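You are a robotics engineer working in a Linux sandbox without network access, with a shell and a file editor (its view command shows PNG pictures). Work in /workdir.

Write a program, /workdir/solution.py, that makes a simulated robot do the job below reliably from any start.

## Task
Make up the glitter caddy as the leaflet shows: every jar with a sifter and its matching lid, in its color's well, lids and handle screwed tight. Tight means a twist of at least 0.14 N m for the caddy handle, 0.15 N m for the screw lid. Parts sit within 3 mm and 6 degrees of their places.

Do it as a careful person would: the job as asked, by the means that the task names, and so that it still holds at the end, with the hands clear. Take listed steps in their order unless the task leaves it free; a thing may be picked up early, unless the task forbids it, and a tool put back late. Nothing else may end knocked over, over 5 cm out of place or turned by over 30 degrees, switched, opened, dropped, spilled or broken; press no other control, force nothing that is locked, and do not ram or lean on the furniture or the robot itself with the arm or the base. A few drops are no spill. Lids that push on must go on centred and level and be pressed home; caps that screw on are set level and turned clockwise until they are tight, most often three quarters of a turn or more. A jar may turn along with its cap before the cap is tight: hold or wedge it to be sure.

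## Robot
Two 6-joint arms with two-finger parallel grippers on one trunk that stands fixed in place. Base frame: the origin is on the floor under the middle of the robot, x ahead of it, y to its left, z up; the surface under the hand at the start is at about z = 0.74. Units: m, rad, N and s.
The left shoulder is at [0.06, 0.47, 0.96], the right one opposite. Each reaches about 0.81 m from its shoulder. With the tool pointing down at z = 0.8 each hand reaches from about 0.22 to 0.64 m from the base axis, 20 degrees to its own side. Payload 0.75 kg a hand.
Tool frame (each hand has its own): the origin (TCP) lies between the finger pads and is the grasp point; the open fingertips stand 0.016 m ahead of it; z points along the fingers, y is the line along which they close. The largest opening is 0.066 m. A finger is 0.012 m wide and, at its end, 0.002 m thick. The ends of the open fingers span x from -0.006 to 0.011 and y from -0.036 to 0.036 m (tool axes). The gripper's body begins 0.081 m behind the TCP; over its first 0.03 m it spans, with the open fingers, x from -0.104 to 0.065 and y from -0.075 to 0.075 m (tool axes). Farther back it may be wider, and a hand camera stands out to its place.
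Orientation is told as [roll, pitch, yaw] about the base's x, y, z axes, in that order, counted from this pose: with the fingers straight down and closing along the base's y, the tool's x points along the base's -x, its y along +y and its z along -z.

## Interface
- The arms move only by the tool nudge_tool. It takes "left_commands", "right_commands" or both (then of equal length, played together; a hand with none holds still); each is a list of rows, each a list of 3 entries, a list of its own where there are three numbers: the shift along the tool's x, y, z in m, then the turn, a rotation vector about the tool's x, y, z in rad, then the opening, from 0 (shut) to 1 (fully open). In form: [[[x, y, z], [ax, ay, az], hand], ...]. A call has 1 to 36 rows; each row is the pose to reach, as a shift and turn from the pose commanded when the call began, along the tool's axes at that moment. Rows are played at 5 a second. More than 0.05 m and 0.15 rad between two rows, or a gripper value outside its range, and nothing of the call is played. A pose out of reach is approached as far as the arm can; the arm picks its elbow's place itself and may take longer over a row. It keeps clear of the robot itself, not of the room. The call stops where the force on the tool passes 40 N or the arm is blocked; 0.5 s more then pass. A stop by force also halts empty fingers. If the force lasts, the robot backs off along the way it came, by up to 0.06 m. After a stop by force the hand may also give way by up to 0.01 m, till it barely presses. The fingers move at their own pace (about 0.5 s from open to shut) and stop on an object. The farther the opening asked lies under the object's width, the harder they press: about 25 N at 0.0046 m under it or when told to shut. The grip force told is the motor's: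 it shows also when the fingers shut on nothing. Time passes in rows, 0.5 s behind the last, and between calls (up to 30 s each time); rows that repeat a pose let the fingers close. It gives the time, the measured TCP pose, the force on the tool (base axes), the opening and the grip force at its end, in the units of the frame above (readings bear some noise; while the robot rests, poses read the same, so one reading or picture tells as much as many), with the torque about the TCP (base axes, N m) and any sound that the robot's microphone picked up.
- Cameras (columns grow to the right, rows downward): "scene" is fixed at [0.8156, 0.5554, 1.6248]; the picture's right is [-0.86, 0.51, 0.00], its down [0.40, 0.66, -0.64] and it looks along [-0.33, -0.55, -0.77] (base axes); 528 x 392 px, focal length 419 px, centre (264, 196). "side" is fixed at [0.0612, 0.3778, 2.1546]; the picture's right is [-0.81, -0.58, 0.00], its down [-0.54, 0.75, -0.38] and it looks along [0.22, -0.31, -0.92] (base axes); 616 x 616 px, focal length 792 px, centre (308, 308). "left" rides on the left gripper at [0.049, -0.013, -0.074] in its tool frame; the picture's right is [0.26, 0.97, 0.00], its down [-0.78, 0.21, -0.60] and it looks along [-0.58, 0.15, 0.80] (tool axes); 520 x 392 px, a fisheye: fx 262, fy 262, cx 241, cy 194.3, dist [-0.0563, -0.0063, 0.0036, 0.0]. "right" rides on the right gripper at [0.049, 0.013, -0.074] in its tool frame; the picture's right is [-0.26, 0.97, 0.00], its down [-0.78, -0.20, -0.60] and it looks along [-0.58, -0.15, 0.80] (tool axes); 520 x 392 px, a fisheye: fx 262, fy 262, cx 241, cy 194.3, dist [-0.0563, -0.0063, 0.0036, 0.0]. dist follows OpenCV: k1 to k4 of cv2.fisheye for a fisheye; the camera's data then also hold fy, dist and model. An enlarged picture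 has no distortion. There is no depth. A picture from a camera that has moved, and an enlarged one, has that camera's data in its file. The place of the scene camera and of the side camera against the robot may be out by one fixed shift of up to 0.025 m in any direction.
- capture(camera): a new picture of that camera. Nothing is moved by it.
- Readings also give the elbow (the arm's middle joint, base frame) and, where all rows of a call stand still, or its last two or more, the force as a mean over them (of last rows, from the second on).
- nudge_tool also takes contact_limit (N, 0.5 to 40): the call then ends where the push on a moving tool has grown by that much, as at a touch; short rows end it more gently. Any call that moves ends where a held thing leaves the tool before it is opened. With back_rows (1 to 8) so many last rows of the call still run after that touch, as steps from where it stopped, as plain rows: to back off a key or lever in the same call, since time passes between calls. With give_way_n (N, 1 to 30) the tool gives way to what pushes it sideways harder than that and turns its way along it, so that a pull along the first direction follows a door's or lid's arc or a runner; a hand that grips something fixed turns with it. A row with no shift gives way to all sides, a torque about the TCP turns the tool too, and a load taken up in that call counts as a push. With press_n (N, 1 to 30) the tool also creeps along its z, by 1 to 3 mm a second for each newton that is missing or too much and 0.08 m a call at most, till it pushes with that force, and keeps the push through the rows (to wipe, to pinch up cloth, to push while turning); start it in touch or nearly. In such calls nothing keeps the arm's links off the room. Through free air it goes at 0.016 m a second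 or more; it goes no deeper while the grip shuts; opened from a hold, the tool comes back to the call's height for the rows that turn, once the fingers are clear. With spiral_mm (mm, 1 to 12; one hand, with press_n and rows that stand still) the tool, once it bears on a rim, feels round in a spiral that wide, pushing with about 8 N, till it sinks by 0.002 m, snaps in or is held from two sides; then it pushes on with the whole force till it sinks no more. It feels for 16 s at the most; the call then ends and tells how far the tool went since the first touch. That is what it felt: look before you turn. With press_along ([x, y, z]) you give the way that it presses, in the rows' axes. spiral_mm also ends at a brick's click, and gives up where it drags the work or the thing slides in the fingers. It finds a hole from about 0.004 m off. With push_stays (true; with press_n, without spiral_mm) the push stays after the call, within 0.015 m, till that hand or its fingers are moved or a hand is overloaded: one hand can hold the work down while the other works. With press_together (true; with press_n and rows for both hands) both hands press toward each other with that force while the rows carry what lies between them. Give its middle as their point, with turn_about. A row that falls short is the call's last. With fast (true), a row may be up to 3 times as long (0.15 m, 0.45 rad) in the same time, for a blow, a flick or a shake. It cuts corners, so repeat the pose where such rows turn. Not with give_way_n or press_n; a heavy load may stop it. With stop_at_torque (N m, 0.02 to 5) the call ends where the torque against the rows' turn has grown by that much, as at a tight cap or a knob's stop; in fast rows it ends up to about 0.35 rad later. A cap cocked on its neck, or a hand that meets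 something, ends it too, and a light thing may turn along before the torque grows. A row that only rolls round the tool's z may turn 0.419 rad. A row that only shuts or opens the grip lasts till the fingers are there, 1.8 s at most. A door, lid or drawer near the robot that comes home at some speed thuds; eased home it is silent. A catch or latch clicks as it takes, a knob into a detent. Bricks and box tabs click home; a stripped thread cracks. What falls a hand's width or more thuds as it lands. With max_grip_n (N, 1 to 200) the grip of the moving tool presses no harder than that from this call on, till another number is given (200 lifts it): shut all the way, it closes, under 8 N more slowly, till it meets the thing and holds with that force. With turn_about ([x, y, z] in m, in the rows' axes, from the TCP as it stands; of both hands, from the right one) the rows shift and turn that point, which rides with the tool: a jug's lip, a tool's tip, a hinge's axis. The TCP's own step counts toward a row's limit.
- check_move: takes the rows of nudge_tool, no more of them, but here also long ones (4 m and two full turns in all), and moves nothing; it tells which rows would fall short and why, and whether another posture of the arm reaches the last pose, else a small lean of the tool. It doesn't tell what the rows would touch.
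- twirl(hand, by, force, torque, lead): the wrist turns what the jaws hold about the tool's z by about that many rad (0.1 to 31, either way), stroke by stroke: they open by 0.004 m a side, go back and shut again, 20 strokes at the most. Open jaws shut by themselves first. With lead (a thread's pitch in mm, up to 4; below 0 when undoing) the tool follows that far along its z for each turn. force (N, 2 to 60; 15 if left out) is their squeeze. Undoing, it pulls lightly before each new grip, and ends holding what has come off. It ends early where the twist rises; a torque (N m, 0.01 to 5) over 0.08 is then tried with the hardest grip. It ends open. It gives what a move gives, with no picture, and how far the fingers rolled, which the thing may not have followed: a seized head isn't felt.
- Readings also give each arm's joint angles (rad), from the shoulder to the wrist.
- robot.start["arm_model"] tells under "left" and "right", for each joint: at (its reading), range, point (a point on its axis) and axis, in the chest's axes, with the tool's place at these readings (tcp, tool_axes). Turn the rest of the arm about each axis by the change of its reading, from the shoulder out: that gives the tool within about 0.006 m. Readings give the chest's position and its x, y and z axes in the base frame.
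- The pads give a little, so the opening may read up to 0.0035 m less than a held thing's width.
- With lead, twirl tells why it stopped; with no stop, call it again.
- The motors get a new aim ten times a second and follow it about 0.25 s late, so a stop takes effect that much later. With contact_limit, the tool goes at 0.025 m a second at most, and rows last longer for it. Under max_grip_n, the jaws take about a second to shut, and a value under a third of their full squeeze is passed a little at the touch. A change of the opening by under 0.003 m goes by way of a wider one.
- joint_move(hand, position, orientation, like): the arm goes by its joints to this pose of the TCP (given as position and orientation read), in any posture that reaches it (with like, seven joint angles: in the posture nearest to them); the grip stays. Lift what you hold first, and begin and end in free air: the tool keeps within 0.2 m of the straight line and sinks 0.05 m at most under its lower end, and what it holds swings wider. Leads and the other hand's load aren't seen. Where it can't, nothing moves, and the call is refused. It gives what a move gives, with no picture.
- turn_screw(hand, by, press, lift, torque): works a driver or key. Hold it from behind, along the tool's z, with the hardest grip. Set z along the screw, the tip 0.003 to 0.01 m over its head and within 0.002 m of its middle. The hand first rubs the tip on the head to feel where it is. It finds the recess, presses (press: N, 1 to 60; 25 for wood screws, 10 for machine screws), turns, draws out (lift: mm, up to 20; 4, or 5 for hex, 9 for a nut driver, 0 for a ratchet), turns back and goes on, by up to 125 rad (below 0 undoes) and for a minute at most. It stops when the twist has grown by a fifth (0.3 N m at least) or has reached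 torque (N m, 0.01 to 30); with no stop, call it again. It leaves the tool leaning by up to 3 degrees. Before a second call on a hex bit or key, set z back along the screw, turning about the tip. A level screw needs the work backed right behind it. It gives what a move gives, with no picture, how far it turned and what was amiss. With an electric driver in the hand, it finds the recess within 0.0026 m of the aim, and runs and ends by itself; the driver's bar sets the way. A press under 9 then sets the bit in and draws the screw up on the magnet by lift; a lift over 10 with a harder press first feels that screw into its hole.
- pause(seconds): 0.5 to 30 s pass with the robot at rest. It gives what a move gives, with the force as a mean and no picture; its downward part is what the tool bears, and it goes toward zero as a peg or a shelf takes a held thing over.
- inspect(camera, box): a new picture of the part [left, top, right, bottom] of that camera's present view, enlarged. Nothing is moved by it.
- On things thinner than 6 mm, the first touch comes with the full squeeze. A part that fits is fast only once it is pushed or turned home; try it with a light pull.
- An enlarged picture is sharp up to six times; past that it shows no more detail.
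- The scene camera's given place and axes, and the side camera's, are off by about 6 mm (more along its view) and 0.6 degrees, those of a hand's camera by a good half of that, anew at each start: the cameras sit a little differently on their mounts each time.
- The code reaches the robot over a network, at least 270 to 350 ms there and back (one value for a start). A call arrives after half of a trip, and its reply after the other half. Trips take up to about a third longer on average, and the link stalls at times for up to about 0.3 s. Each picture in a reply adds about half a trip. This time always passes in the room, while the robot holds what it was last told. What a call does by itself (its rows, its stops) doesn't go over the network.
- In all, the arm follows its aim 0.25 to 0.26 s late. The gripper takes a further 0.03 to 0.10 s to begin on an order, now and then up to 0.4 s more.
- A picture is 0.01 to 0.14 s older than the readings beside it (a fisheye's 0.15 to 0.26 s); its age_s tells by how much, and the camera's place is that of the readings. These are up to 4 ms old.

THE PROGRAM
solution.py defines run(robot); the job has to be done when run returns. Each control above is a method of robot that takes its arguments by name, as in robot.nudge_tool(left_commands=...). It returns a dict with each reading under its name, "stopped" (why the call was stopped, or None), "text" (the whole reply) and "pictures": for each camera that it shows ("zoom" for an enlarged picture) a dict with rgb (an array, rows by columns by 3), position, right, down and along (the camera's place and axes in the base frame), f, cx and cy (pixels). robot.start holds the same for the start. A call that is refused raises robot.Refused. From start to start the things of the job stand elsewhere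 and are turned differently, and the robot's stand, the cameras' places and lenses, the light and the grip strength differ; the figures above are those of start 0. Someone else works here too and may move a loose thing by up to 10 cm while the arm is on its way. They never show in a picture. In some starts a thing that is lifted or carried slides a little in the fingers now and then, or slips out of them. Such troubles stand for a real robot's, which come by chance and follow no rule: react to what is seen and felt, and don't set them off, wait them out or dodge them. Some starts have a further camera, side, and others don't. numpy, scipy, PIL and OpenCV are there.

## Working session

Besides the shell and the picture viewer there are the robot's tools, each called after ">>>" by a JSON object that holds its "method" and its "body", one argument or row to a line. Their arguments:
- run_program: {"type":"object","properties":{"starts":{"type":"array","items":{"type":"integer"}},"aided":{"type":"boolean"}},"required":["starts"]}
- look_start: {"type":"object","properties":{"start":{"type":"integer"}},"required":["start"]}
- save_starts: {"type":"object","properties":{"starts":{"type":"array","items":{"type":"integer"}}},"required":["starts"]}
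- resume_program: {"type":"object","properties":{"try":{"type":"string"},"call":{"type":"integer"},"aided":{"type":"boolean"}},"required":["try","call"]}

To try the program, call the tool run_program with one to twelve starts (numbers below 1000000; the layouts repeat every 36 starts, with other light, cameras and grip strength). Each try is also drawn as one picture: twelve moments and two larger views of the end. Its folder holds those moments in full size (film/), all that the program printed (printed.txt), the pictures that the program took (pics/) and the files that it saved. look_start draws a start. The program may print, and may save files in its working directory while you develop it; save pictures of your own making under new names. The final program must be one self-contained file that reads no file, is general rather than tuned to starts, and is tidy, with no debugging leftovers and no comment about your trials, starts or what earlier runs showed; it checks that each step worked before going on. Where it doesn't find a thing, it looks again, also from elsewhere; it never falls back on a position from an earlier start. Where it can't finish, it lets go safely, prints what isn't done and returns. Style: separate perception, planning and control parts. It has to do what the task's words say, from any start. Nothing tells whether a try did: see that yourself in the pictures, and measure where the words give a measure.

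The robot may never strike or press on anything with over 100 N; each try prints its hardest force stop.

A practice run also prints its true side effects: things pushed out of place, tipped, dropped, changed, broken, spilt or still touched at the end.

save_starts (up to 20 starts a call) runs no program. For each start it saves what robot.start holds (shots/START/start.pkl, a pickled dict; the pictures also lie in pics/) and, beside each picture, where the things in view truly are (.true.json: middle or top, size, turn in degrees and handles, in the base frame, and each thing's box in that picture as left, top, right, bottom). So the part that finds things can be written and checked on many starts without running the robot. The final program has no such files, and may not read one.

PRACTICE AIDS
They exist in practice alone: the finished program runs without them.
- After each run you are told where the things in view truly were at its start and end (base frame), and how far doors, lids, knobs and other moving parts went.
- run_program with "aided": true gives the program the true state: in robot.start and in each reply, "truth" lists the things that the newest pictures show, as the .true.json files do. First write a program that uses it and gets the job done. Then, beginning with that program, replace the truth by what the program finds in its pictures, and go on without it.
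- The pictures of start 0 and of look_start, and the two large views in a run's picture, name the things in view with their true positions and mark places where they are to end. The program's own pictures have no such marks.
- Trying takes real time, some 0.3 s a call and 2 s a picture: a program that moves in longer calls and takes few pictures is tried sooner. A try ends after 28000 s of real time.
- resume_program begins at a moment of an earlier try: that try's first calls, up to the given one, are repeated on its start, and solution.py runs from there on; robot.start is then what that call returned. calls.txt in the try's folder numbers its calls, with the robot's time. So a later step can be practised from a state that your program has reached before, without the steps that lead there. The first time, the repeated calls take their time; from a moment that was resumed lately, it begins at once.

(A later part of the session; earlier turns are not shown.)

```bash
cd /workdir && cat src/70_arm.py src/75_scout.py
```

```text
# ======================================================================
# Control: the arms
# ======================================================================

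class Setback(Exception):
    """A step didn't work out; it can be tried again after a new look."""


class Arm:
    """Moves one hand through true poses, allowing for its joints' offsets, sag and friction."""

    ROWS_PER_CALL = 36

    def __init__(self, robot, side):
        self.robot, self.side = robot, side
        self.chain = Chain(robot.start["arm_model"][side], np.round(robot.start["chest position"], 3))
        self.eye = HandEye(self.chain)
        self.opening = 1.0
        self.command = None  # the motors' aim
        self.adrift = True  # the aim is lost after a stop or a move by feel
        self.load = self.hold = None  # the part in the hand and its pose in the tool's frame
        self._read(robot.start)
        self.lens = self.eye.view(robot.start["pictures"][side], self.motors, self.gap)

    @property
    def joints(self):
        return self.motors + self.eye.offsets

    @property
    def pose(self):
        return self.chain.forward(self.joints)

    def _read(self, reply):
        turn = Rotation.from_euler("xyz", reply[f"{self.side}_orientation"]).as_matrix()
        self._stand_at(self.chain.inverse(Pose(turn @ TOOL_DOWN, reply[f"{self.side}_position"])))
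        self.gap = reply[f"{self.side}_finger_gap"]
        self.squeeze = reply[f"{self.side}_finger_force"]

    def _stand_at(self, motors):
        self.motors = motors
        if self.load:
            self.load.pose = self.pose @ self.hold

    def _call(self, name, **arguments):
        try:
            return getattr(self.robot, name)(**arguments)
        except self.robot.Refused as reason:
            self.adrift = True
            raise Setback(f"the robot refused a call: {reason}") from reason

    def _nudge(self, steps, **feel):
        """Plays rows of six numbers and returns why they were stopped, if they were."""
        rows = [[step[:3].tolist(), step[3:].tolist(), self.opening] for step in steps]
        reply = self._call("nudge_tool", **{f"{self.side}_commands": rows}, **feel)
        self._read(self._call("pause", seconds=1.0) if reply["stopped"] and not feel else reply)
        stopped = reply["stopped"] or ("a pose was out of reach" if "out of reach" in reply["text"] else "")
        self.adrift |= bool(feel or stopped)
        if self.load and not self.holds(self.load.shape):
            part, self.load = self.load, None
            if not part.placed:
                part.lose()
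            raise Setback(f"the {part} slipped out of the fingers")
        return stopped

    def _lag_limits(self, motors):
        """How far each joint trails its command while its angle rises, and while it falls."""
        load = norm((self.chain.links(motors)[2][3] - self.chain.shoulder)[:2]) / 0.52
        return (np.radians([-0.1, 1.3 * load - 0.85, 0.0, -0.12, -0.15, -0.15]),
                np.radians([0.1, 1.9 * load**2, 0.4, 0.12, 0.25, 0.1]))

    def _commands(self, path):
        """Motor commands that take up each joint's slack along a path of true joint angles."""
        motors, (least, most) = self.motors, self._lag_limits(self.motors)
        lag = np.clip(motors - self.command, least - 0.012, most + 0.012)  # any more is a push on something
        for joints in path:
            change = np.clip(joints - self.eye.offsets, *self.chain.ends.T) - motors
            motors = motors + change
            slack = np.where(change > 0, *self._lag_limits(motors)) - lag
            rate = np.where(slack * change < 0, 5.0, 0.1) * np.abs(change)
            lag = lag + np.clip(slack, -rate, rate)
            yield motors - lag

    def relax(self):
        """Aims the motors so that the hand stays where it is without pushing."""
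        self.command = self.motors - np.mean(self._lag_limits(self.motors), axis=0)
        aim, sign = self.chain.forward(self.command), self.chain.handedness
        with suppress(Setback):  # refused close to the robot's body; the next move tries again
            reply = self._call("joint_move", hand=self.side, position=aim.p.tolist(),
                               orientation=Rotation.from_matrix(aim.R @ TOOL_DOWN).as_euler("xyz").tolist(),
                               like=np.insert(self.command * [sign, 1, 1, sign, 1, sign], 2, 0.0).tolist())
            self._read(reply)
            self.adrift = bool(reply["stopped"])

    def follow(self, path, stride=0.04):
        """Goes through true joint angles and eases into the last."""
        if self.adrift:
            self.relax()
        stops = [self.command]
        for command in self._commands(path):
            stops += joint_steps(stops[-1], command, 0.04)
        poses = [self.chain.forward(stop) for stop in stops]
        steps = np.array([a.step_to(b) for a, b in zip(poses, poses[1:])])
        lengths = np.maximum(np.linalg.norm(steps[:, :3], axis=1) / stride, np.linalg.norm(steps[:, 3:], axis=1) / 0.135)
        marks = np.r_[0, np.cumsum(lengths + 1e-6)]
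        to_go = np.r_[np.arange(0.9, marks[-1], 1.0)[::-1], [d for d in (0.35, 0.1) if d < marks[-1]], 0]
        rows = list(np.column_stack([np.interp(marks[-1] - to_go, marks, joint) for joint in np.transpose(stops)]))
        while rows:
            aim = self.chain.forward(self.command)
            steps = [aim.step_to(self.chain.forward(row)) for row in rows[:self.ROWS_PER_CALL]]
            steps = list(itertools.takewhile(lambda step: norm(step[3:]) < 2.0, steps))
            self.command, rows = rows[len(steps) - 1], rows[len(steps):]
            if stopped := self._nudge(steps):
                raise Setback(stopped)

    def move(self, pose, stride=0.02):
        self.follow(self.chain.line(self.pose, self.chain.nearest(pose)), stride)

    def swing(self, joints):
        self.follow(joint_steps(self.joints, joints, 0.1))

    def line_up(self, pose, way, tolerance, point=PAD):
        """Creeps along a way up to a pose, till a point of the tool is on that line."""
        self.move(pose.shifted(-0.008 * way))
        for distance in (0.006, 0.004, 0.003, 0.002, 0.001, 0.0):
            if norm(np.cross(self.pose @ point - pose @ point, way)) < tolerance:
                return
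            self.move(pose.shifted(-distance * way), 0.01)

    def grip(self, gap):
        self.opening = min(1.0, gap / FULL_GAP)
        self._nudge([np.zeros(6)] * 2)

    def holds(self, shape):
        return 1.3 * shape.radius < self.gap < 2 * shape.radius + 0.002

    def let_go(self):
        if self.adrift:
            self.relax()
        part, self.load = self.load, None
        self.grip(open_gap(part.shape, ROOM_TO_LEAVE) if part else self.gap + 2 * ROOM_TO_GRASP)

    def roll_to(self, roll):
        """Rolls the open hand on the spot."""
        if self.adrift:
            self.relax()
        angles = joint_steps(0.0, roll - self.joints[5], 0.4)
        self.command = self.command + np.eye(6)[5] * angles[-1]
        self._nudge([np.eye(6)[5] * angle for angle in angles])

    def twist(self, angle, pace, press, torque):
        """Presses on the load and turns it clockwise by up to the angle; True if the torque was met."""
        if self.adrift:
            self.relax()
        start, pivot = self.load.pose, level(self.hold.p)
        angles = np.r_[np.zeros(3), np.arange(pace, min(angle, self.chain.limits[5, 1] - self.motors[5]), pace)]
        steps = [np.r_[pivot - rotation(UP * angle) @ pivot, UP * angle] for angle in angles]
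        stopped = self._nudge(steps, press_n=press, stop_at_torque=torque)
        if self.load.pose.p[2] > start.p[2] + 0.005:  # the robot has backed off, with all that hangs on the thread
            self.move(brought_to(self.pose, self.hold, start), 0.005)
        return "torque" in stopped

    def zoom(self, points, radius):
        """An enlarged picture of what lies within the radius of some points."""
        lens, points = self.lens, np.atleast_2d(points)
        lens.pose = self.pose @ self.eye.mount
        pixels, radii = lens.project(points), np.array([[radius * lens.scale(point)] for point in points])
        low, high = np.min(pixels - radii, axis=0), np.max(pixels + radii, axis=0)
        half = min(np.max(high - low), lens.height) / 2
        middle = np.clip((low + high) / 2, half, np.array([lens.width, lens.height]) - half)
        reply = self._call("inspect", camera=self.side, box=[int(v) for v in np.r_[middle - half, middle + half]])
        view = self.eye.view(reply["pictures"]["zoom"], self.motors, self.gap)
        self._stand_at(view.motors)
        return view


class Hands:
    """Both arms; only one at a time works over the table."""

    def __init__(self, robot, world):
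        self.world = world
        self.arms = {side: Arm(robot, side) for side in SIDES}
        self.working = self.arms[SCREWING_SIDE]

    def take(self, side):
        for arm in self.arms.values():
            if arm.side != side:
                self.park(arm)
        self.working = self.arms[side]
        return self.working

    def take_nearest(self, point):
        return self.take(min(SIDES, key=lambda side: norm(point - self.arms[side].chain.shoulder)))

    def park(self, arm):
        rest = resting_pose(arm.chain)
        if norm(arm.pose.p - rest.p) > 0.03:
            self.travel(arm, rest)

    def travel(self, arm, goal):
        goal = arm.chain.nearest(goal)
        if self.world.mat is None:
            arm.swing(arm.chain.inverse(goal))
            return
        points = np.r_[gripper_points(FULL_GAP), arm.hold @ arm.load.shape.skin(0.012) if arm.load else [PAD]]
        arm.follow(route(arm.chain, arm.joints, goal, points, Obstacles.for_travel(self.world, arm.load)))


# ======================================================================
# Control: looking
# ======================================================================

class Scout:
    """Takes the hands' cameras where they are needed and keeps the world up to date."""

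    SWEEPS = {"right": [(0.36, -0.1), (0.36, -0.32), (0.36, -0.54), (0.63, -0.54), (0.63, -0.32), (0.63, -0.1)],
              "left": [(0.36, 0.38), (0.63, 0.38), (0.63, 0.12), (0.36, 0.12)]}

    def __init__(self, hands, world):
        self.hands, self.world = hands, world

    def look(self, arm, point, distance, radius, slant=0.2, swing=0.0):
        arm.opening = 1.0
        self.hands.travel(arm, viewpoint(arm.chain, arm.eye.mount, point, distance, slant, swing))
        return arm.zoom(point, radius)

    def sweep(self, side, swing=0.0):
        """Pictures of all of the table on one side."""
        arm = self.hands.take(side)
        return [self.look(arm, np.array([x, y + 0.1 * swing, MAT_TOP]), 0.42, 0.23, swing=swing) for x, y in self.SWEEPS[side]]

    def get_bearings(self):
        """Finds out where the hands and their cameras truly are, and what lies where."""
        for swing in (0.0, 0.5, -0.5):
            views, sightings = [], []
            for side in SIDES:
                swept = self.sweep(side, swing)
                self.hands.working.eye.balance(swept)
                views += swept
                sightings += self._tour(self.hands.working, [view for view, _ in sightings[-1:]] or swept)
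            if len(sightings) >= 10:
                self.world.caddy, misses = calibrate([arm.eye for arm in self.hands.arms.values()], sightings)
                if max(misses) < 0.002:
                    break
        if self.world.caddy is None:
            raise Setback("the caddy wasn't found")
        views = [view.eye.corrected(view) for view in views]
        self.world.mat = Mat(views)
        for arm in self.hands.arms.values():
            arm.chain.wall = self.world.mat.corner[1] - TABLE_BORDER
        self._take_stock(views)

    def _tour(self, arm, views):
        """Sightings of the caddy, which is somewhere in the views, from telling postures."""
        caddy = max(map(find_caddy, views), key=lambda fit: fit.support * fit.visible)
        sightings = []
        for joints in calibration_postures(arm.eye, caddy.pose.p, 6) if caddy.support > 0.4 else ():
            arm.swing(joints)
            for radius in (0.135, 0.3):
                view = arm.zoom(caddy.pose.p, radius)
                fit = find_caddy(view)
                if fit.support > 0.55 and fit.visible > 0.7:
                    sightings.append((view, view.pose.inverse() @ fit.pose))
                    break
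        return sightings

    def _take_stock(self, views):
        self.world.find_parts(views)
        self.world.clutter = find_clutter(views, self.world.mat, self.world.clouds())

    def find(self, parts):
        """Looks all over the table, from new angles each time, till these parts are found."""
        for swing in (0.6, -0.6, 0.0):
            if all(part.pose for part in parts):
                return
            first = self.hands.working.side
            self._take_stock([view for side in sorted(SIDES, key=lambda side: side != first) for view in self.sweep(side, swing)])

    def look_round(self, arm, point, distance=0.3, radius=0.17):
        """Looks at the surroundings of a point from three sides."""
        self.world.find_parts([self.look(arm, point, distance, radius, slant, swing)
                               for slant, swing in ((0.55, 0.8), (0.05, 0.0), (0.55, -0.8))])

    def examine(self, part):
        """Finds out afresh how a part lies."""
        part.lose()
        self.look_round(self.hands.take_nearest(part.last_spot), part.last_spot, 0.24, 0.06 + 0.6 * part.shape.length)
        if not part.pose:
            raise Setback(f"the {part} isn't where it was")

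    def spot(self, arm, part):
        """Makes sure from close by where a loose part is."""
        view = arm.zoom(part.ends, 0.04)
        fit = fit_near([view], self.world.edges(part), part.pose, freedom(0.003, 0.0015, 0.03, 0.03), around(0.008, 0.002))
        self._update(part, fit, SEEN[part.shape] * (0.9 if self.world.is_awkward(part) else 1.15))

    @staticmethod
    def _update(part, fit, least):
        if fit.support < least:
            part.lose()
            raise Setback(f"the {part} isn't where it was")
        part.pose = fit.pose

    def check_hold(self, arm, view=None):
        """Updates where the load sits between the fingers; True if it is plainly about where it was."""
        part, before = arm.load, arm.load.ends
        fit = fit_held(part, view or arm.zoom(part.ends, 0.04), arm.pose, arm.hold)
        if fit.support > HELD:
            part.pose, arm.hold = fit.pose, arm.pose.inverse() @ fit.pose
        return fit.support > SEEN[part.shape] and max(map(norm, part.ends - before)) < 0.005

    def check_caddy(self, view):
        """Follows small shifts of the caddy."""
        world = self.world
        fit = fit_near([view], unhidden(ring_edges, world.caddy, world.covers(world.caddy.p)), world.caddy,
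                       freedom(0.003, 0.0, yaw=0.04), around(0.006, yaw=0.08))
        if fit.support < 0.45:
            raise Setback("the caddy isn't where it was")
        world.move_caddy(fit.pose)

    def find_caddy_again(self, arm):
        world = self.world
        for distance, swing in ((0.28, 0.0), (0.42, 0.6), (0.42, -0.6)):
            view = self.look(arm, world.caddy.p, distance, 0.6 * distance, swing=swing)
            rough = find_caddy(view).pose
            starts = world.caddy, Pose(rotation(UP * bearing(rough.R[:, 0])), [*rough.p[:2], world.caddy.p[2]])
            edges = unhidden(ring_edges, world.caddy, [part for part in world.parts if part.placed])
            fit = max((fit_near([view], edges, start, freedom(0.008, 0.0, yaw=0.1), around(0.012, yaw=0.12))
                       for start in starts), key=lambda fit: fit.support)
            if fit.support > 0.55:
                world.move_caddy(fit.pose)
                return
        raise Setback("the caddy wasn't found")

    def centre(self, view, part):
        """Updates where a placed part stands within the play of its seat."""
        start = self.world.seat(part) if part.shape is JAR else part.pose
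        fit = fit_edges([view], self.world.edges(part), start, freedom(0.001, 0.0), (0.0035, 0.002))
        self._update(part, fit, 0.45 * SEATED[part.shape])

    def measure(self, view, part):
        """Updates the pose of a part that has been let go at its seat; it may stand high or askew."""
        fit = fit_near([view], self.world.edges(part), Pose(p=part.pose.p), freedom(0.002, 0.003, 0.04), around(0.006, 0.008))
        self._update(part, fit, SEATED[part.shape])

    def confirm(self, view, parts):
        """Counts parts as done if the picture shows them in their places."""
        self.check_caddy(view)
        for part in parts:
            self.measure(view, part)
            if not self.world.sits(part):
                part.lose()
                raise Setback(f"the {part} doesn't sit in its place")
            self.world.settle(part)

    def check_result(self):
        """Has a last look at the finished caddy."""
        world, arm = self.world, self.hands.working
        self.find_caddy_again(arm)
        self.confirm(self.look(arm, world.caddy.p + UP * 0.05, 0.25, 0.11), [*world.lids, world.handle])
```

```bash
cd /workdir && cat src/80_work.py src/90_job.py
```

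```text
# ======================================================================
# Control: handling the parts
# ======================================================================

@dataclass(frozen=True)
class Thread:
    catch: float  # the height over the seat at which it catches
    strokes: int  # of the wrist, after the first, till it is home
    torque: float
    press: float  # keeps the jar or the caddy from turning along in the last twist
    pace: float  # of that twist, in rad a row


@dataclass(frozen=True)
class Fitting:
    """How a part goes into its place; heights are over its seat."""
    rim: float  # where it lands if it is far off centre
    stages: tuple  # the heights to aim for in turn, each with the one that has to be reached
    bare: float  # how much of its foot the fingers have to leave free
    thread: Thread = None


FITTINGS = {
    JAR: Fitting(0.017, ((0.011, 0.015), (0.0, 0.005)), 0.012),
    SIFTER: Fitting(0.0056, ((-0.001, 0.0027),), 0.0033),
    LID: Fitting(0.021, ((0.015, 0.019), (0.0035, 0.0075)), 0.0, Thread(0.005, 1, 0.15, 21.0, 0.03)),
    HANDLE: Fitting(0.012, ((0.006, 0.01),), 0.07, Thread(0.004, 4, 0.14, 8.0, 0.015)),
}


class Handler:
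    """Picks parts up, sets them down or in, and screws them tight."""

    START_ROLL = -2.6

    def __init__(self, hands, world, planner, scout):
        self.hands, self.world, self.planner, self.scout = hands, world, planner, scout
        self.subject = None  # the part that was last worked on, or None for the caddy

    def transfer(self, part, keep_out=None):
        """Takes a part to its seat or, where one grasp can't do that, to a better spot."""
        self.subject, thread = part, FITTINGS[part.shape].thread
        self.scout.find([part])
        if not part.pose:
            raise Setback(f"the {part} wasn't found")
        if self.world.is_awkward(part):
            self.scout.examine(part)
        if thread and self.world.sits(part, thread.catch):
            part.placed = True
        elif self.world.sits(part):
            self.world.settle(part)
        elif plan := self.planner.transfer(part, keep_out):
            arm = self.pick(part, plan.grasp)
            if not plan.seats:
                self.put_down(arm, plan.goal)
            elif thread:
                self.start_thread(arm)
            else:
                self.set_in(arm)
        else:
            raise Setback(f"the {part} is out of reach")

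    def pick(self, part, grasp):
        """Looks at a part from close by, then grasps and lifts it."""
        arm = self.hands.take(grasp.side)
        arm.opening = 1.0
        self.planner.failed.append(grasp.tool)
        self.hands.travel(arm, grasp.tool @ STAND_OFF @ Pose(p=[0.02 * (grasp.tool.z[2] < -0.95), 0, 0]))
        self.scout.spot(arm, part)
        self._close_on(arm, part.shape, brought_to(grasp.tool, grasp.hold, part.pose), grasp.gap)
        arm.load, arm.hold = part, centred(arm.pose.inverse() @ part.pose, part.shape)
        arm.move(arm.pose.raised(LIFT))
        self.planner.failed.clear()
        self.scout.check_hold(arm)
        return arm

    def _close_on(self, arm, shape, grasp, gap=None):
        if norm(arm.pose.p - grasp.p) > 0.03:
            arm.opening = (gap or open_gap(shape, ROOM_TO_GRASP)) / FULL_GAP
            arm.move(grasp.shifted(-0.037 * grasp.z))
        arm.line_up(grasp.shifted(-0.001 * grasp.z), grasp.z, 0.0012)
        arm.move(grasp, 0.01)
        arm.grip(0.0)
        if not arm.holds(shape):
            raise Setback(f"the fingers missed the {shape.name}")

    def _bring_over(self, arm, goal, height):
        """Carries the load up to the goal, and looks at it again if it has slid on the way.

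        Returns a picture of both and the tool's pose at the goal."""
        part = arm.load
        foot, obstacles = goal.p - UP * part.shape.depth(goal.z), Obstacles(self.world, part, *self.world.under(part))
        for closeness in (0.45, 0.15, 0.3):
            roll = self.START_ROLL if FITTINGS[part.shape].thread else arm.joints[5]
            stance = self.planner.release(part, arm.side, arm.hold, goal, obstacles, roll)
            if stance is None or stance.cost > 2 * Planner.TOLERABLE:
                raise Setback(f"the {part} can't be set down as it is held")
            self.hands.travel(arm, peeping_pose(stance.tool, arm.eye.mount, foot, height, closeness))
            view = arm.zoom([foot, part.spot], 0.04)
            if self.scout.check_hold(arm, view):
                break
        return view, stance.tool

    def put_down(self, arm, goal):
        """Sets the load on the mat."""
        part = arm.load
        _, tool = self._bring_over(arm, goal, 0.04)
        tool = brought_to(tool, arm.hold, goal)
        arm.move(tool.raised(0.012))
        arm.move(tool.raised(max(-0.001, MAT_TOP - np.min((tool @ finger_skins(arm.gap))[..., 2]))), 0.006)
        self._leave(arm)
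        self.scout.spot(arm, part)

    def _leave(self, arm):
        arm.let_go()
        arm.move(arm.pose.raised(LIFT))

    def insert(self, arm):
        """Lowers the load into or onto its seat, with a new look each time that it lands on a rim."""
        world, part = self.world, arm.load
        fitting, under = FITTINGS[part.shape], world.under(part)
        top = max([other.cloud[:, 2].max() for other in world.parts if other.placed] + [world.caddy.p[2] + STUD.length])
        for shift in (np.zeros(3), np.zeros(3), *0.001 * circle(3)):
            seat = world.seat(part)
            view, tool = self._bring_over(arm, seat, top + 0.014 + part.shape.length / 2 - seat.p[2])
            askew = norm(arm.hold.z[:2]) > 0.08 or norm(level(arm.hold @ (UP * part.shape.grip))) > 0.0045
            bare = np.min(arm.hold.inverse() @ finger_skins(arm.gap) @ UP) + part.shape.length / 2
            if bare < fitting.bare or (askew and fitting.thread):
                raise Setback(f"the {part} sits badly in the fingers")
            self.scout.check_caddy(view)
            if under:
                self.scout.centre(view, under[-1])
                shift = shift + 0.6 * level(under[-1].pose.p - under[0].pose.p)
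            if self._lower(arm, brought_to(tool, arm.hold, world.seat(part).shifted(shift))):
                return
        raise Setback(f"the {part} didn't go in")

    def _lower(self, arm, home):
        """Lowers the load past each rim in turn; False, and back above them, if it landed on one."""
        fitting, foot = FITTINGS[arm.load.shape], arm.hold @ (-UP * arm.load.shape.length / 2)
        arm.move(home.raised(max(arm.pose.p[2] - home.p[2] - 0.004, fitting.rim + 0.012)))
        arm.line_up(home.raised(fitting.rim + 0.001), -UP, 0.0006, foot)
        for aim, limit in fitting.stages:
            arm.move(home.raised(aim), 0.005)
            if arm.pose.p[2] - home.p[2] > limit:
                arm.move(home.raised(fitting.rim + 0.01))
                return False
        return True

    def set_in(self, arm):
        """Puts a jar or a sifter in its place."""
        self.insert(arm)
        self._finish(arm)

    def _finish(self, arm):
        part = arm.load
        self._leave(arm)
        self.scout.confirm(arm.zoom(part.ends, 0.05), [part])

    def start_thread(self, arm):
        self.insert(arm)
        arm.load.placed = True
        self._run_down(arm)
        arm.let_go()

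    @staticmethod
    def _run_down(arm):
        """One long, light stroke; True if the thread came home with a rise of the torque."""
        return arm.twist(4.8, 0.145, 4.0, 0.12)

    def tighten(self, part):
        """Runs a lid or the handle home, stroke by stroke, and twists it tight."""
        arm, thread = self.hands.take(SCREWING_SIDE), FITTINGS[part.shape].thread
        self.subject = part
        for stroke in range(1, thread.strokes + 7):
            self._take_anew(arm, part)
            if self._run_down(arm) or stroke >= thread.strokes:
                margin = np.interp(stroke - thread.strokes, [0, 3], [0.055, 0.025])
                met = arm.twist(0.5, thread.pace, min(thread.press, 0.8 * arm.squeeze), thread.torque + margin)
                # Fingers that have slid down may be turning the jar instead.
                if met and part.pose.p[2] > self.world.seat(part).p[2] - 0.01:
                    self._finish(arm)
                    return
            arm.let_go()
        raise Setback(f"the {part} didn't get tight")

    def _take_anew(self, arm, part):
        """Grips a part on its thread with the wrist wound back."""
        world, hold = self.world, holding(part.shape, 0.0)
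        if norm(arm.pose @ hold.p - part.pose.p) < 0.02:
            arm.roll_to(self.START_ROLL)
        else:
            obstacles = Obstacles(world, part, *world.under(part))
            stance = self.planner.release(part, arm.side, hold, Pose(p=part.pose.p), obstacles, self.START_ROLL)
            if stance is None:
                raise Setback(f"the {part} is out of reach")
            self.hands.travel(arm, stance.tool.raised(0.045))
        self.scout.measure(arm.zoom(part.ends, 0.036), part)
        if part.pose.p[2] > world.seat(part).p[2] + FITTINGS[part.shape].thread.catch + 0.003:
            part.placed = False
            arm.move(arm.pose.raised(LIFT))
            raise Setback(f"the {part} hasn't caught its thread")
        self._close_on(arm, part.shape, brought_to(arm.pose, hold, Pose(p=part.pose.p)))
        arm.load, arm.hold = part, hold

    def drag_caddy(self, station):
        """Slides the caddy over the mat by its stud."""
        world, arm = self.world, self.hands.take(SCREWING_SIDE)
        self.subject = None
        stud, obstacles = Pose(p=world.caddy.p + UP * STUD.length / 2), Obstacles(world, STUD, above=0.0)
        stances = [best_stance(arm.chain, stud, holding(STUD, slant), open_gap(STUD, ROOM_TO_GRASP), obstacles) for slant in SLANTS]
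        stance = min(filter(None, stances), key=lambda stance: stance.cost, default=None)
        if stance is None:
            raise Setback("the caddy is out of reach")
        self.hands.travel(arm, stance.tool.shifted(-0.08 * stance.tool.z))
        self.scout.check_caddy(arm.zoom(world.caddy.p, CADDY_RADIUS))
        grasp = stance.tool.shifted(level(world.caddy.p - stud.p))
        self._close_on(arm, STUD, grasp)
        for share in (0.9, 1.0):
            arm.move(grasp.shifted(share * level(station - world.caddy.p)), 0.012)
        world.move_caddy(world.caddy.shifted(level(arm.pose.p - grasp.p)))
        arm.relax()
        self._leave(arm)
        self.scout.find_caddy_again(arm)

    def clear(self, arm):
        """Empties a hand after a setback, without dropping anything, and lifts it away."""
        if arm.load and not arm.load.placed:
            arm.move(arm.pose.raised(0.02))
            self.scout.check_hold(arm)
            goal = self.planner.put_down(arm.load, arm.side, arm.hold)
            if goal is None:
                raise Setback(f"there is no place to put the {arm.load} down")
            self.put_down(arm, goal)
        elif arm.opening == 0.0:
            self._leave(arm)


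# ======================================================================
# Control: the job
# ======================================================================

class Job:
    TRIES = 16  # steps and recoveries for each part, and for the caddy

    def __init__(self, robot):
        self.world = World()
        self.hands = Hands(robot, self.world)
        self.planner = Planner(self.world, {side: arm.chain for side, arm in self.hands.arms.items()})
        self.scout = Scout(self.hands, self.world)
        self.handler = Handler(self.hands, self.world, self.planner, self.scout)
        self.tries = Counter()

    def assemble(self):
        while self.world.mat is None:
            self._attempt("first look", self.scout.get_bearings)
        self._attempt("first look", self.scout.find, self.world.parts)
        self._keep_caddy_in_reach()
        sequence = self.planner.sequence()
        while True:
            if part := next((part for part in sequence if not part.done), None):
                self._keep_caddy_in_reach()
                self._attempt(part, self.handler.tighten if part.placed else self.handler.transfer, part)
            elif self._attempt("last look", self.scout.check_result):
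                return

    def wind_up(self):
        """Puts down whatever is still held and takes the hands away."""
        for step in (self.handler.clear, self.hands.park):
            for _ in range(3):
                with suppress(Setback):
                    step(self.hands.working)
                    break

    def _keep_caddy_in_reach(self):
        while not (self.planner.caddy_in_reach() or any(part.placed for part in self.world.parts)):
            self._attempt("caddy", self._fetch_caddy)

    def _fetch_caddy(self):
        track = self.planner.caddy_track()
        for part in self.planner.in_the_way(track):
            self.handler.transfer(part, track)
        if not self.planner.in_the_way(track):
            self.handler.drag_caddy(track[-1])

    def _attempt(self, subject, step, *arguments):
        """Takes a step and tells whether it worked; if not, gets ready for another try."""
        self.tries[subject] += 1
        if self.tries[subject] > self.TRIES:
            raise Setback(f"too many tries with the {subject}")
        try:
            step(*arguments)
            return True
        except Setback:
            self._attempt(subject, self._recover)
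            return False

    def _recover(self):
        world, arm, part = self.world, self.hands.working, self.handler.subject
        if world.mat is None:
            return
        site = world.caddy.p if part is None or part.whereabouts is None else part.whereabouts
        self.handler.clear(arm)
        if norm(level(site - world.caddy.p)) < 2 * CADDY_RADIUS:
            self.scout.find_caddy_again(arm)
        self.scout.look_round(arm, level(site) + UP * MAT_TOP)


def run(robot):
    job = Job(robot)
    try:
        job.assemble()
    except Setback as setback:
        print(f"Stopped: {setback}. Not done:", ", ".join(str(part) for part in job.world.parts if not part.done))
    finally:
        job.wind_up()
```

```bash
cd /workdir && cat src/30_view.py src/32_fit.py src/37_caddy.py src/44_calibration.py
```

```text
# ======================================================================
# Perception: pictures
# ======================================================================

MAT_CHROMA = np.array([-0.08, -0.05], np.float32)

PAINT_RULES = {
    "pink": lambda a, b: a - np.abs(b),
    "gold": lambda a, b: b - 2.4 * np.abs(a) - 0.04,
    "green": lambda a, b: -a - 2.0 * np.maximum(-b, 0) - 0.5 * np.maximum(b, 0) - 0.05,
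    "blue": lambda a, b: -0.55 * a - 0.83 * b - np.abs(0.83 * a - 0.55 * b) - 0.08,
    "purple": lambda a, b: 0.6 * a - 0.8 * b - np.abs(0.8 * a + 0.6 * b),
    "brown": lambda a, b: 2.0 * np.minimum(a - 0.5 * b, b - 0.4 * a),
    "white": lambda a, b: 0.3 - 3.0 * np.maximum(np.hypot(a - 0.025, (b - 2 * a) / 2), 0.03),
}


def chroma(levels):
    """Red against green and yellow against blue; shadows hardly change them."""
    red, green, blue = np.moveaxis(levels, -1, 0)
    return red - green, (red + green) / 2 - blue


def paint_strength(name, levels):
    return np.clip(PAINT_RULES[name](*chroma(levels)), 0, 0.45)


class View:
    """A picture together with its lens and the pose of its camera."""

    def __init__(self, picture):
        self.rgb = np.asarray(picture["rgb"], np.uint8)
        self.height, self.width = self.rgb.shape[:2]
        self.f = float(picture["f"])
        self.centre = np.array([picture["cx"], picture["cy"]]) - 0.5
        fisheye = picture.get("model") == "fisheye"
        self.bend = np.r_[np.asarray(picture["dist"], float)[::-1], 1.0] if fisheye else None
        axes = np.column_stack([picture[k] for k in ("right", "down", "along")])
        self.pose = Pose(Rotation.from_matrix(axes).as_matrix(), picture["position"])
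        self.cast = np.zeros(2)
        self.fingers = ()  # their skins

    def recast(self, cast):
        """A copy with this colour cast, without what has been worked out from the picture so far."""
        view = copy.copy(self)
        for name in ("levels", "ground", "blind"):
            vars(view).pop(name, None)
        view.cast = cast
        return view

    def project(self, points):
        local = (np.asarray(points, float) - self.pose.p) @ self.pose.R
        across, depth = local[..., :2], local[..., 2:]
        if self.bend is None:
            return self.centre + self.f * across / np.maximum(depth, 1e-4)
        radius = np.maximum(np.linalg.norm(across, axis=-1, keepdims=True), 1e-9)
        angle = np.arctan2(radius, depth)
        return self.centre + self.f * angle * np.polyval(self.bend, angle**2) * across / radius

    def scale(self, point):
        """Pixels to a metre at this point."""
        sight = point - self.pose.p
        return self.f / (norm(sight) if self.bend is not None else max(sight @ self.pose.z, 0.01))

    def shows(self, pixels, margin=0.0):
        limit = np.array([self.width - 1, self.height - 1]) - margin
        return np.all((pixels >= margin) & (pixels <= limit), axis=-1)

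    def shows_clearly(self, pixels):
        return self.shows(pixels, 3) & (self.sample(self.blind, pixels) == 0)

    @staticmethod
    def sample(image, pixels):
        grid = np.clip(pixels, -1e4, 1e4).astype(np.float32)
        values = cv2.remap(image, grid.reshape(-1, *grid.shape[-2:]), None, cv2.INTER_LINEAR,
                           borderMode=cv2.BORDER_REPLICATE)
        return values.reshape(grid.shape[:-1] + image.shape[2:])

    @cached_property
    def levels(self):
        """Logarithms of the colours, without the camera's cast."""
        smooth = cv2.GaussianBlur(np.float32(self.rgb), (0, 0), 0.7 if self.bend is not None else 1.0)
        return np.log(smooth + 8) - np.float32([self.cast[0] / 2, -self.cast[0] / 2, -self.cast[1]])

    @cached_property
    def ground(self):
        """Where the picture shows the mat, and where bare wood."""
        a, b = (cv2.blur(channel, (3, 3)) for channel in chroma(self.levels))
        return (np.uint8((np.abs(a + 0.08) < 0.05) & (np.abs(b - 2 * a - 0.11) < 0.07)),
                np.uint8((np.abs(a - 0.2) < 0.11) & (np.abs(b - 2 * a - 0.05) < 0.09)))

    @cached_property
    def blind(self):
        """Where the black fingers or the rim of the lens hide the room."""
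        colours = cv2.blur(self.rgb, (3, 3))
        dark = (colours.max(axis=2) < 48) & (np.ptp(colours, axis=2) < 14)
        dark = cv2.morphologyEx(dark.astype(np.uint8), cv2.MORPH_OPEN, np.ones((5, 5), np.uint8))
        for skin in self.fingers:
            ahead = skin[unit(skin - self.pose.p) @ self.pose.z > 0.1]
            cv2.fillConvexPoly(dark, cv2.convexHull(np.int32(self.project(ahead))), 1)
        return cv2.dilate(dark, np.ones((5, 5), np.uint8))


# ======================================================================
# Perception: fitting the outline of a known shape to pictures
# ======================================================================

SPACING = 0.0015  # between the points of an edge
BLEED = 0.0003  # light and shade make a silhouette look this much larger or smaller


@dataclass
class Edge:
    """A run of points on a model's edge, each with the way out across it; paint is what ends there, if anything."""
    points: np.ndarray
    across: np.ndarray
    paint: str = None

    def clear_of(self, eye, shape, pose):
        """The part of this edge that a shape at this pose doesn't hide."""
        local = pose.inverse()
        keep = ~hidden_and_backed(shape, local @ eye, local @ self.points, 0.0005)[0]
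        return Edge(self.points[keep], self.across[keep], self.paint)


def hidden_and_backed(shape, eye, points, margin):
    """Whether the shape lies before each point, and whether it lies behind it."""
    heights = np.r_[shape.paint[:, 1], np.arange(shape.paint[0, 1], shape.paint[-1, 1], 0.004)]
    sight = points - eye
    shares = (heights - eye[2]) / np.where(np.abs(sight[:, 2:]) < 1e-6, 1e-6, sight[:, 2:])
    radii = np.hypot(eye[0] + shares * sight[:, :1], eye[1] + shares * sight[:, 1:2])
    through = radii < np.interp(heights, *shape.paint.T[::-1]) + margin
    return np.any(through & (shares < 1), axis=1), np.any(through & (shares >= 1), axis=1)


def ways_across(points, tangents, outward, eye):
    """Square to an edge and to the line of sight; the shorter, the more the edge is foreshortened."""
    across = np.cross(tangents, unit(points - eye))
    return across * np.where(np.sum(across * outward, axis=1, keepdims=True) < 0, -1, 1)


def ring_edges(eye):
    """The outer edges of the caddy's five painted rings."""
    radial = circle(64)
    rings = {colour: well_centre(colour) + RING_RADIUS * radial + RING_HEIGHT * UP for colour in COLOURS}
    return [Edge(ring, unit(ways_across(ring, np.cross(UP, radial), radial, eye)), colour) for colour, ring in rings.items()]


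def shape_edges(shape, paint, eye):
    """The silhouette, creases and marks of a shape as seen from a point in its own frame."""
    faces = np.r_[[[0.0, -1.0]], unit(np.diff(shape.paint, axis=0))[:, ::-1] * [1, -1], [[0.0, 1.0]]]
    runs = []  # rows of point, tangent, outward direction and whether the surface turns away there

    def ring(radius, height):
        radial = circle(max(32, int(2 * math.pi * radius / SPACING)))
        return radial, radius * radial + height * UP, radial[:, [1, 0, 2]] * [-1, 1, 0]

    for k, (radius, height) in enumerate(shape.paint):
        radial, points, tangents = ring(radius, height)
        normals = faces[k:k + 2, :1, None] * radial + faces[k:k + 2, 1:, None] * UP
        facing = (np.sum(normals * (eye - points), axis=2) > 0).sum(axis=0)
        keep = (facing == 1) | ((facing == 2) & (faces[k] @ faces[k + 1] < 0.6))
        runs.append(np.c_[points, tangents, normals.sum(axis=0), facing == 1][keep])
    for low, high, (out, up) in zip(shape.paint, shape.paint[1:], faces[1:]):
        cosine = (low[0] - up / out * (eye[2] - low[1])) / max(norm(eye[:2]), 1e-6)
        section = np.linspace(low, high, int(norm(high - low) / SPACING) + 2)[1:-1]
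        for side in (-1, 1) if abs(cosine) < 1 else ():
            plane = np.array([heading(bearing(eye) + side * math.acos(cosine)), UP])
            runs.append(np.c_[section @ plane, np.tile(np.r_[unit(high - low) @ plane, [out, up] @ plane, 1], (len(section), 1))])
    for radius, height in shape.marks:
        radial, points, tangents = ring(radius, height)
        runs.append(np.c_[points, tangents, radial, np.zeros(len(points))])

    table = np.concatenate(runs)
    points, across = table[:, :3], ways_across(*np.hsplit(table[:, :9], 3), eye)
    hidden, backed = hidden_and_backed(shape, eye, points, -0.0002)
    seen, rim = ~hidden, (table[:, 9] > 0) & ~backed
    rank = np.where(rim, -1, np.repeat(np.arange(len(runs)), [len(run) for run in runs]))
    pairs = cKDTree(unit(points - eye) * norm(eye)).query_pairs(0.6 * SPACING, output_type="ndarray")
    first, second = np.r_[pairs, pairs[:, ::-1]].T
    seen[second[seen[first] & (rank[first] < rank[second])]] = False  # edges that coincide count once
    seen &= np.diff(np.floor(np.cumsum(np.linalg.norm(across, axis=1))), prepend=0) > 0
    return [Edge(points[chosen], unit(across[chosen]), name) for chosen, name in ((seen & rim, paint), (seen & ~rim, None))]


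def edges_in(views, edges_from, pose):
    return [(view, edge) for view in views for edge in edges_from(pose.inverse() @ view.pose.p) if len(edge.points) > 3]


def contrast(change):
    """The size of a change of levels, in which colour counts for more than brightness."""
    return np.sqrt(np.square(change @ np.float32(np.eye(3) - 0.7 / 3)) @ np.ones(3, np.float32))


def borne_out(drop):
    """What an edge is worth, by how much of its paint ends at it."""
    return 0.4 + 0.6 * np.clip(drop / 0.07, 0, 1)


def likeness(view, edge, turns, shifts, gap):
    """For many poses at once: how much more than by chance the picture changes across an edge."""
    sides = np.concatenate([edge.points - gap * edge.across, edge.points + gap * edge.across])
    pixels = view.project(sides @ turns.transpose(0, 2, 1) + shifts[:, None])
    inner, outer = np.split(view.sample(view.levels, pixels), 2, axis=1)
    change = contrast(cv2.blur(inner - outer, (7, 1)))
    response = change / (change + 0.08)
    if edge.paint:
        response *= borne_out(cv2.blur(paint_strength(edge.paint, inner) - paint_strength(edge.paint, outer), (3, 1)))
    seen = view.shows_clearly(pixels[:, len(edge.points):])
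    return np.sum((response - 0.3) * seen, axis=1) * (1.0 if edge.paint else 0.6)


def search(views, edges_from, start, steps, gap, count):
    """The likeliest few of the poses that the steps (shifts and turns in base axes) lead to, with their scores."""
    turns, shifts = Rotation.from_rotvec(steps[:, 3:]).as_matrix() @ start.R, start.p + steps[:, :3]
    scores, found = np.zeros(len(steps)), []
    for view, edge in edges_in(views, edges_from, start):
        for chunk in np.array_split(np.arange(len(steps)), 1 + len(steps) // 200) if edge.paint or gap < SPACING else ():
            scores[chunk] += likeness(view, edge, turns[chunk], shifts[chunk], gap)
    while len(found) < count and np.isfinite(scores.max()):
        best = scores.argmax()
        found.append((scores[best], Pose(turns[best], shifts[best])))
        scores[np.linalg.norm((steps - steps[best]) * [1, 1, 1, 0.02, 0.02, 0.02], axis=1) < 3.5 * gap] = -np.inf
    return found


def lattice(*axes):
    """All sums of multiples of steps, from (step, least multiple, greatest multiple)."""
    multiples = itertools.product(*(range(least, greatest + 1) for _, least, greatest in axes))
    return np.array(list(multiples)) @ np.array([step for step, _, _ in axes])


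def around(across, height=0.0, stride=0.002, yaw=0.0):
    """Steps that cover shifts, and turns about the vertical, of up to these sizes."""
    strides = stride * np.array([1, 1, 1, 1, 1, 20])
    counts = np.rint(np.array([across, across, height, 0, 0, yaw]) / strides).astype(int)
    return lattice(*((step, -count, count) for step, count in zip(np.diag(strides), counts)))


class Evidence:
    """For each point of an edge: how much a picture looks like it at each distance across it."""

    STEPS, SPARE = 20, 12

    def __init__(self, view, edge, pose, reach):
        points, across = pose @ edge.points, edge.across @ pose.R.T
        pixels, stride = view.project(points), reach / self.STEPS
        offsets = np.arange(-self.STEPS - self.SPARE, self.STEPS + self.SPARE + 1)[:, None]
        levels = view.sample(view.levels, pixels[:, None] + offsets * (view.project(points + stride * across) - pixels)[:, None])

        blur = max(0.8, 1 / (stride * view.scale(pose.p)))
        change = 2.5 * blur * contrast(np.gradient(cv2.GaussianBlur(levels, (0, 0), sigmaX=blur, sigmaY=1.5), axis=1))
        response = change / (ndimage.maximum_filter1d(change, 1 + 2 * int(3 * blur), axis=1) + 0.04)
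        if edge.paint:
            width = int(np.clip(0.002 / stride, 2, self.SPARE))
            drop = ndimage.correlate1d(paint_strength(edge.paint, levels), np.r_[np.ones(width), 0, -np.ones(width)] / width, axis=1)
            response *= borne_out(drop)
        else:
            response = np.maximum(response - response.mean(axis=1, keepdims=True), 0)
        self.response = response[:, self.SPARE:-self.SPARE]
        self.levers = np.c_[across, np.cross(points - pose.p, across), np.full(len(points), bool(edge.paint))]
        self.painted = np.full(len(points), bool(edge.paint))
        self.seen = view.shows(pixels, 3) & view.shows_clearly(view.project(points + 0.002 * across))


@dataclass
class Fit:
    pose: Pose
    support: float  # how well its visible edges lie on those of the pictures, 0 to about 1
    visible: float  # how many whole silhouettes the pictures show of it
    length: float = 0.0  # of these silhouettes

    @property
    def worth(self):
        return (self.support - 0.2) * math.sqrt(self.length)


def fit_edges(views, edges_from, start, spread, reaches):
    """Moves a pose till its model's edges lie on those of the pictures.

    The rows of spread are the shifts and turns (base axes) by which the pose may be off."""
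    spread = block_diag(spread, BLEED)
    pose, moved = start, np.zeros(len(spread))
    offsets = np.linspace(-1, 1, 2 * Evidence.STEPS + 1, dtype=np.float32)
    for reach in reaches:
        found = [Evidence(view, edge, pose, reach) for view, edge in edges_in(views, edges_from, pose)]
        if sum(np.sum(item.seen & item.painted) for item in found) < 15:
            return Fit(pose, 0.0, 0.0)
        levers, response, painted, seen = (np.concatenate([getattr(item, key) for item in found])
                                           for key in ("levers", "response", "painted", "seen"))
        visible = len(views) * seen[painted].mean()
        gains, response, painted = levers[seen] @ spread.T / reach, response[seen], painted[seen]
        step = np.zeros(len(spread))
        for width in (0.45, 0.45, 0.3, 0.3, 0.2, 0.2, 0.15, 0.15):
            misses = offsets - np.float32(gains @ step)[:, None]
            near = response * np.exp(-0.5 * np.minimum((misses / np.float32(width)) ** 2, 50))
            pulls = near * response**2
            weighted = gains.T * near.max(axis=1) ** 2 * 30 / (painted.sum() * width**2)
            step = step + np.linalg.solve(weighted @ gains + np.eye(len(step)),
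                                          weighted @ (np.sum(pulls * misses, axis=1) / (pulls.sum(axis=1) + 1e-6)) - moved - step)
        moved = moved + step
        pose = Pose(rotation(moved @ spread[:, 3:6]) @ start.R, start.p + moved @ spread[:, :3])
    return Fit(pose, float(np.sum(near.max(axis=1) - 0.17 * ~painted) / painted.sum()), visible, SPACING * painted.sum())


def freedom(across, height, tilt=0.0, yaw=0.0):
    sizes = np.array([across, across, height, tilt, tilt, yaw])
    return np.diag(sizes)[sizes > 0]


def find_caddy(view):
    """Looks for the five rings anywhere on the table."""
    grid = Grid.POINTS + UP * (MAT_TOP + CADDY_HEIGHT)
    pixels, disc = view.project(grid), np.float32(Grid.disc(0.029))
    levels = view.sample(view.levels, pixels)
    maps = [np.sqrt(np.abs(cv2.filter2D(np.minimum(paint_strength(colour, levels), 0.2) * view.shows(pixels), -1, disc)))
            for colour in COLOURS]
    options = []
    for yaw in np.radians(np.arange(0, 360, 5)):
        turn = rotation(UP * yaw)
        total = sum(np.roll(paint, np.rint(-(turn @ well_centre(colour))[:2] / Grid.CELL).astype(int), (0, 1))
                    for colour, paint in zip(COLOURS, maps)) * (grid[..., 0] < 0.72)
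        options.append((total.max(), Pose(turn, grid[np.unravel_index(total.argmax(), total.shape)])))
    rough = max(options, key=lambda option: option[0])[1]
    return fit_edges([view], ring_edges, rough, freedom(0.02, 0.02, 0.15, 0.15), (0.016, 0.012, 0.008, 0.005, 0.003, 0.002))


# ======================================================================
# Perception: where the hands and their cameras truly are
# ======================================================================

SIGHTING_NOISE = np.r_[[0.0004] * 3, [0.003] * 3]


class HandEye:
    """An arm's joint offsets and the seat of its camera on the gripper."""

    SPREAD = np.r_[[0.01] * 3, [0.06] * 3, 0.003, 0.003, 0.006, [0.005] * 3]

    def __init__(self, chain):
        self.chain = chain
        self.errors = np.zeros(12)
        self.cast = np.zeros(2)
        self.told = []  # the poses of tool and camera that the robot gave for each picture
        self.told_mount = None

    @property
    def offsets(self):
        return self.errors[:6]

    @property
    def mount(self):
        """The camera's pose in the tool's frame."""
        return self.told_mount.stepped(self.errors[6:])

    def view(self, picture, motors, gap):
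        view = View(picture)
        view.eye, view.told, view.gap = self, view.pose, gap
        self.told.append((self.chain.forward(motors), view.told))
        return self.corrected(view)

    def corrected(self, view):
        """A view with what is known of the errors now.

        The arm creeps after a reading, so its posture is taken from the place that is told for the camera."""
        terms = np.concatenate([np.c_[tool.R, np.eye(3)] for tool, _ in self.told] + [0.3 * np.eye(6)[3:]])
        reaches = np.concatenate([camera.p - tool.p for tool, camera in self.told] + [np.zeros(3)])
        place, misreading = np.split(np.linalg.lstsq(terms, reaches, rcond=None)[0], 2)
        self.told_mount = Pose(Rotation.from_matrix([tool.R.T @ camera.R for tool, camera in self.told]).mean().as_matrix(), place)
        view = view.recast(self.cast)
        view.motors = self.chain.inverse(view.told.shifted(-misreading) @ self.told_mount.inverse())
        view.pose = self.camera(view, self.errors)
        view.fingers = self.chain.forward(view.motors + self.offsets) @ finger_skins(view.gap)
        return view

    def balance(self, views):
        """Takes the camera's colour cast from how it shows the mat."""
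        samples = []
        for view in views:
            tint = np.dstack(chroma(view.levels)) - MAT_CHROMA
            grey = np.all(np.abs(tint) < [0.09, 0.13], axis=2) & (view.rgb.min(axis=2) > 80) & (view.rgb.max(axis=2) < 190)
            samples.append(tint[grey] + view.cast)
        self.cast = np.median(np.concatenate(samples + [[self.cast]]), axis=0)

    def camera(self, view, errors):
        return self.chain.forward(view.motors + errors[:6]) @ self.told_mount.stepped(errors[6:])

    def sensitivity(self, joints, point):
        """How each error shifts and turns a thing seen at this point."""
        tool, axes, pivots = self.chain.links(joints)
        camera = tool @ self.mount
        axes = np.r_[axes, np.zeros((3, 3)), camera.R.T]
        shifts = np.cross(axes, point - np.r_[pivots, [camera.p] * 6])
        shifts[6:9] = camera.R.T
        return np.r_[shifts.T, axes.T]


def calibrate(eyes, sightings):
    """Sets the eyes' errors so that all sightings (view, caddy's pose in the camera) agree.

    Returns the caddy's pose and by how far each sighting misses it."""
    first = sightings[0][0].pose @ sightings[0][1]
    flat = Pose(rotation(UP * bearing(first.R[:, 0])), [*first.p[:2], MAT_TOP + CADDY_HEIGHT])

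    def errors_of(values):
        return {eye: values[6 + 12 * i:18 + 12 * i] * HandEye.SPREAD for i, eye in enumerate(eyes)}

    def residuals(values):
        caddy, errors = flat.stepped(values[:6] * 0.01), errors_of(values)
        misses = [caddy.step_to(view.eye.camera(view, errors[view.eye]) @ seen) / SIGHTING_NOISE for view, seen in sightings]
        return np.r_[np.ravel(misses), values[2:5] * [3, 10, 10], values[6:]]

    start = np.r_[np.zeros(6), np.ravel([eye.errors / HandEye.SPREAD for eye in eyes])]
    values = least_squares(residuals, start, loss="soft_l1", f_scale=2.0, ftol=1e-5).x
    for eye, errors in errors_of(values).items():
        eye.errors = errors
    caddy = flat.stepped(values[:6] * 0.01 * [1, 1, 1, 0, 0, 1])
    return caddy, [norm((view.eye.camera(view, view.eye.errors) @ seen).p - caddy.p) for view, seen in sightings]
```

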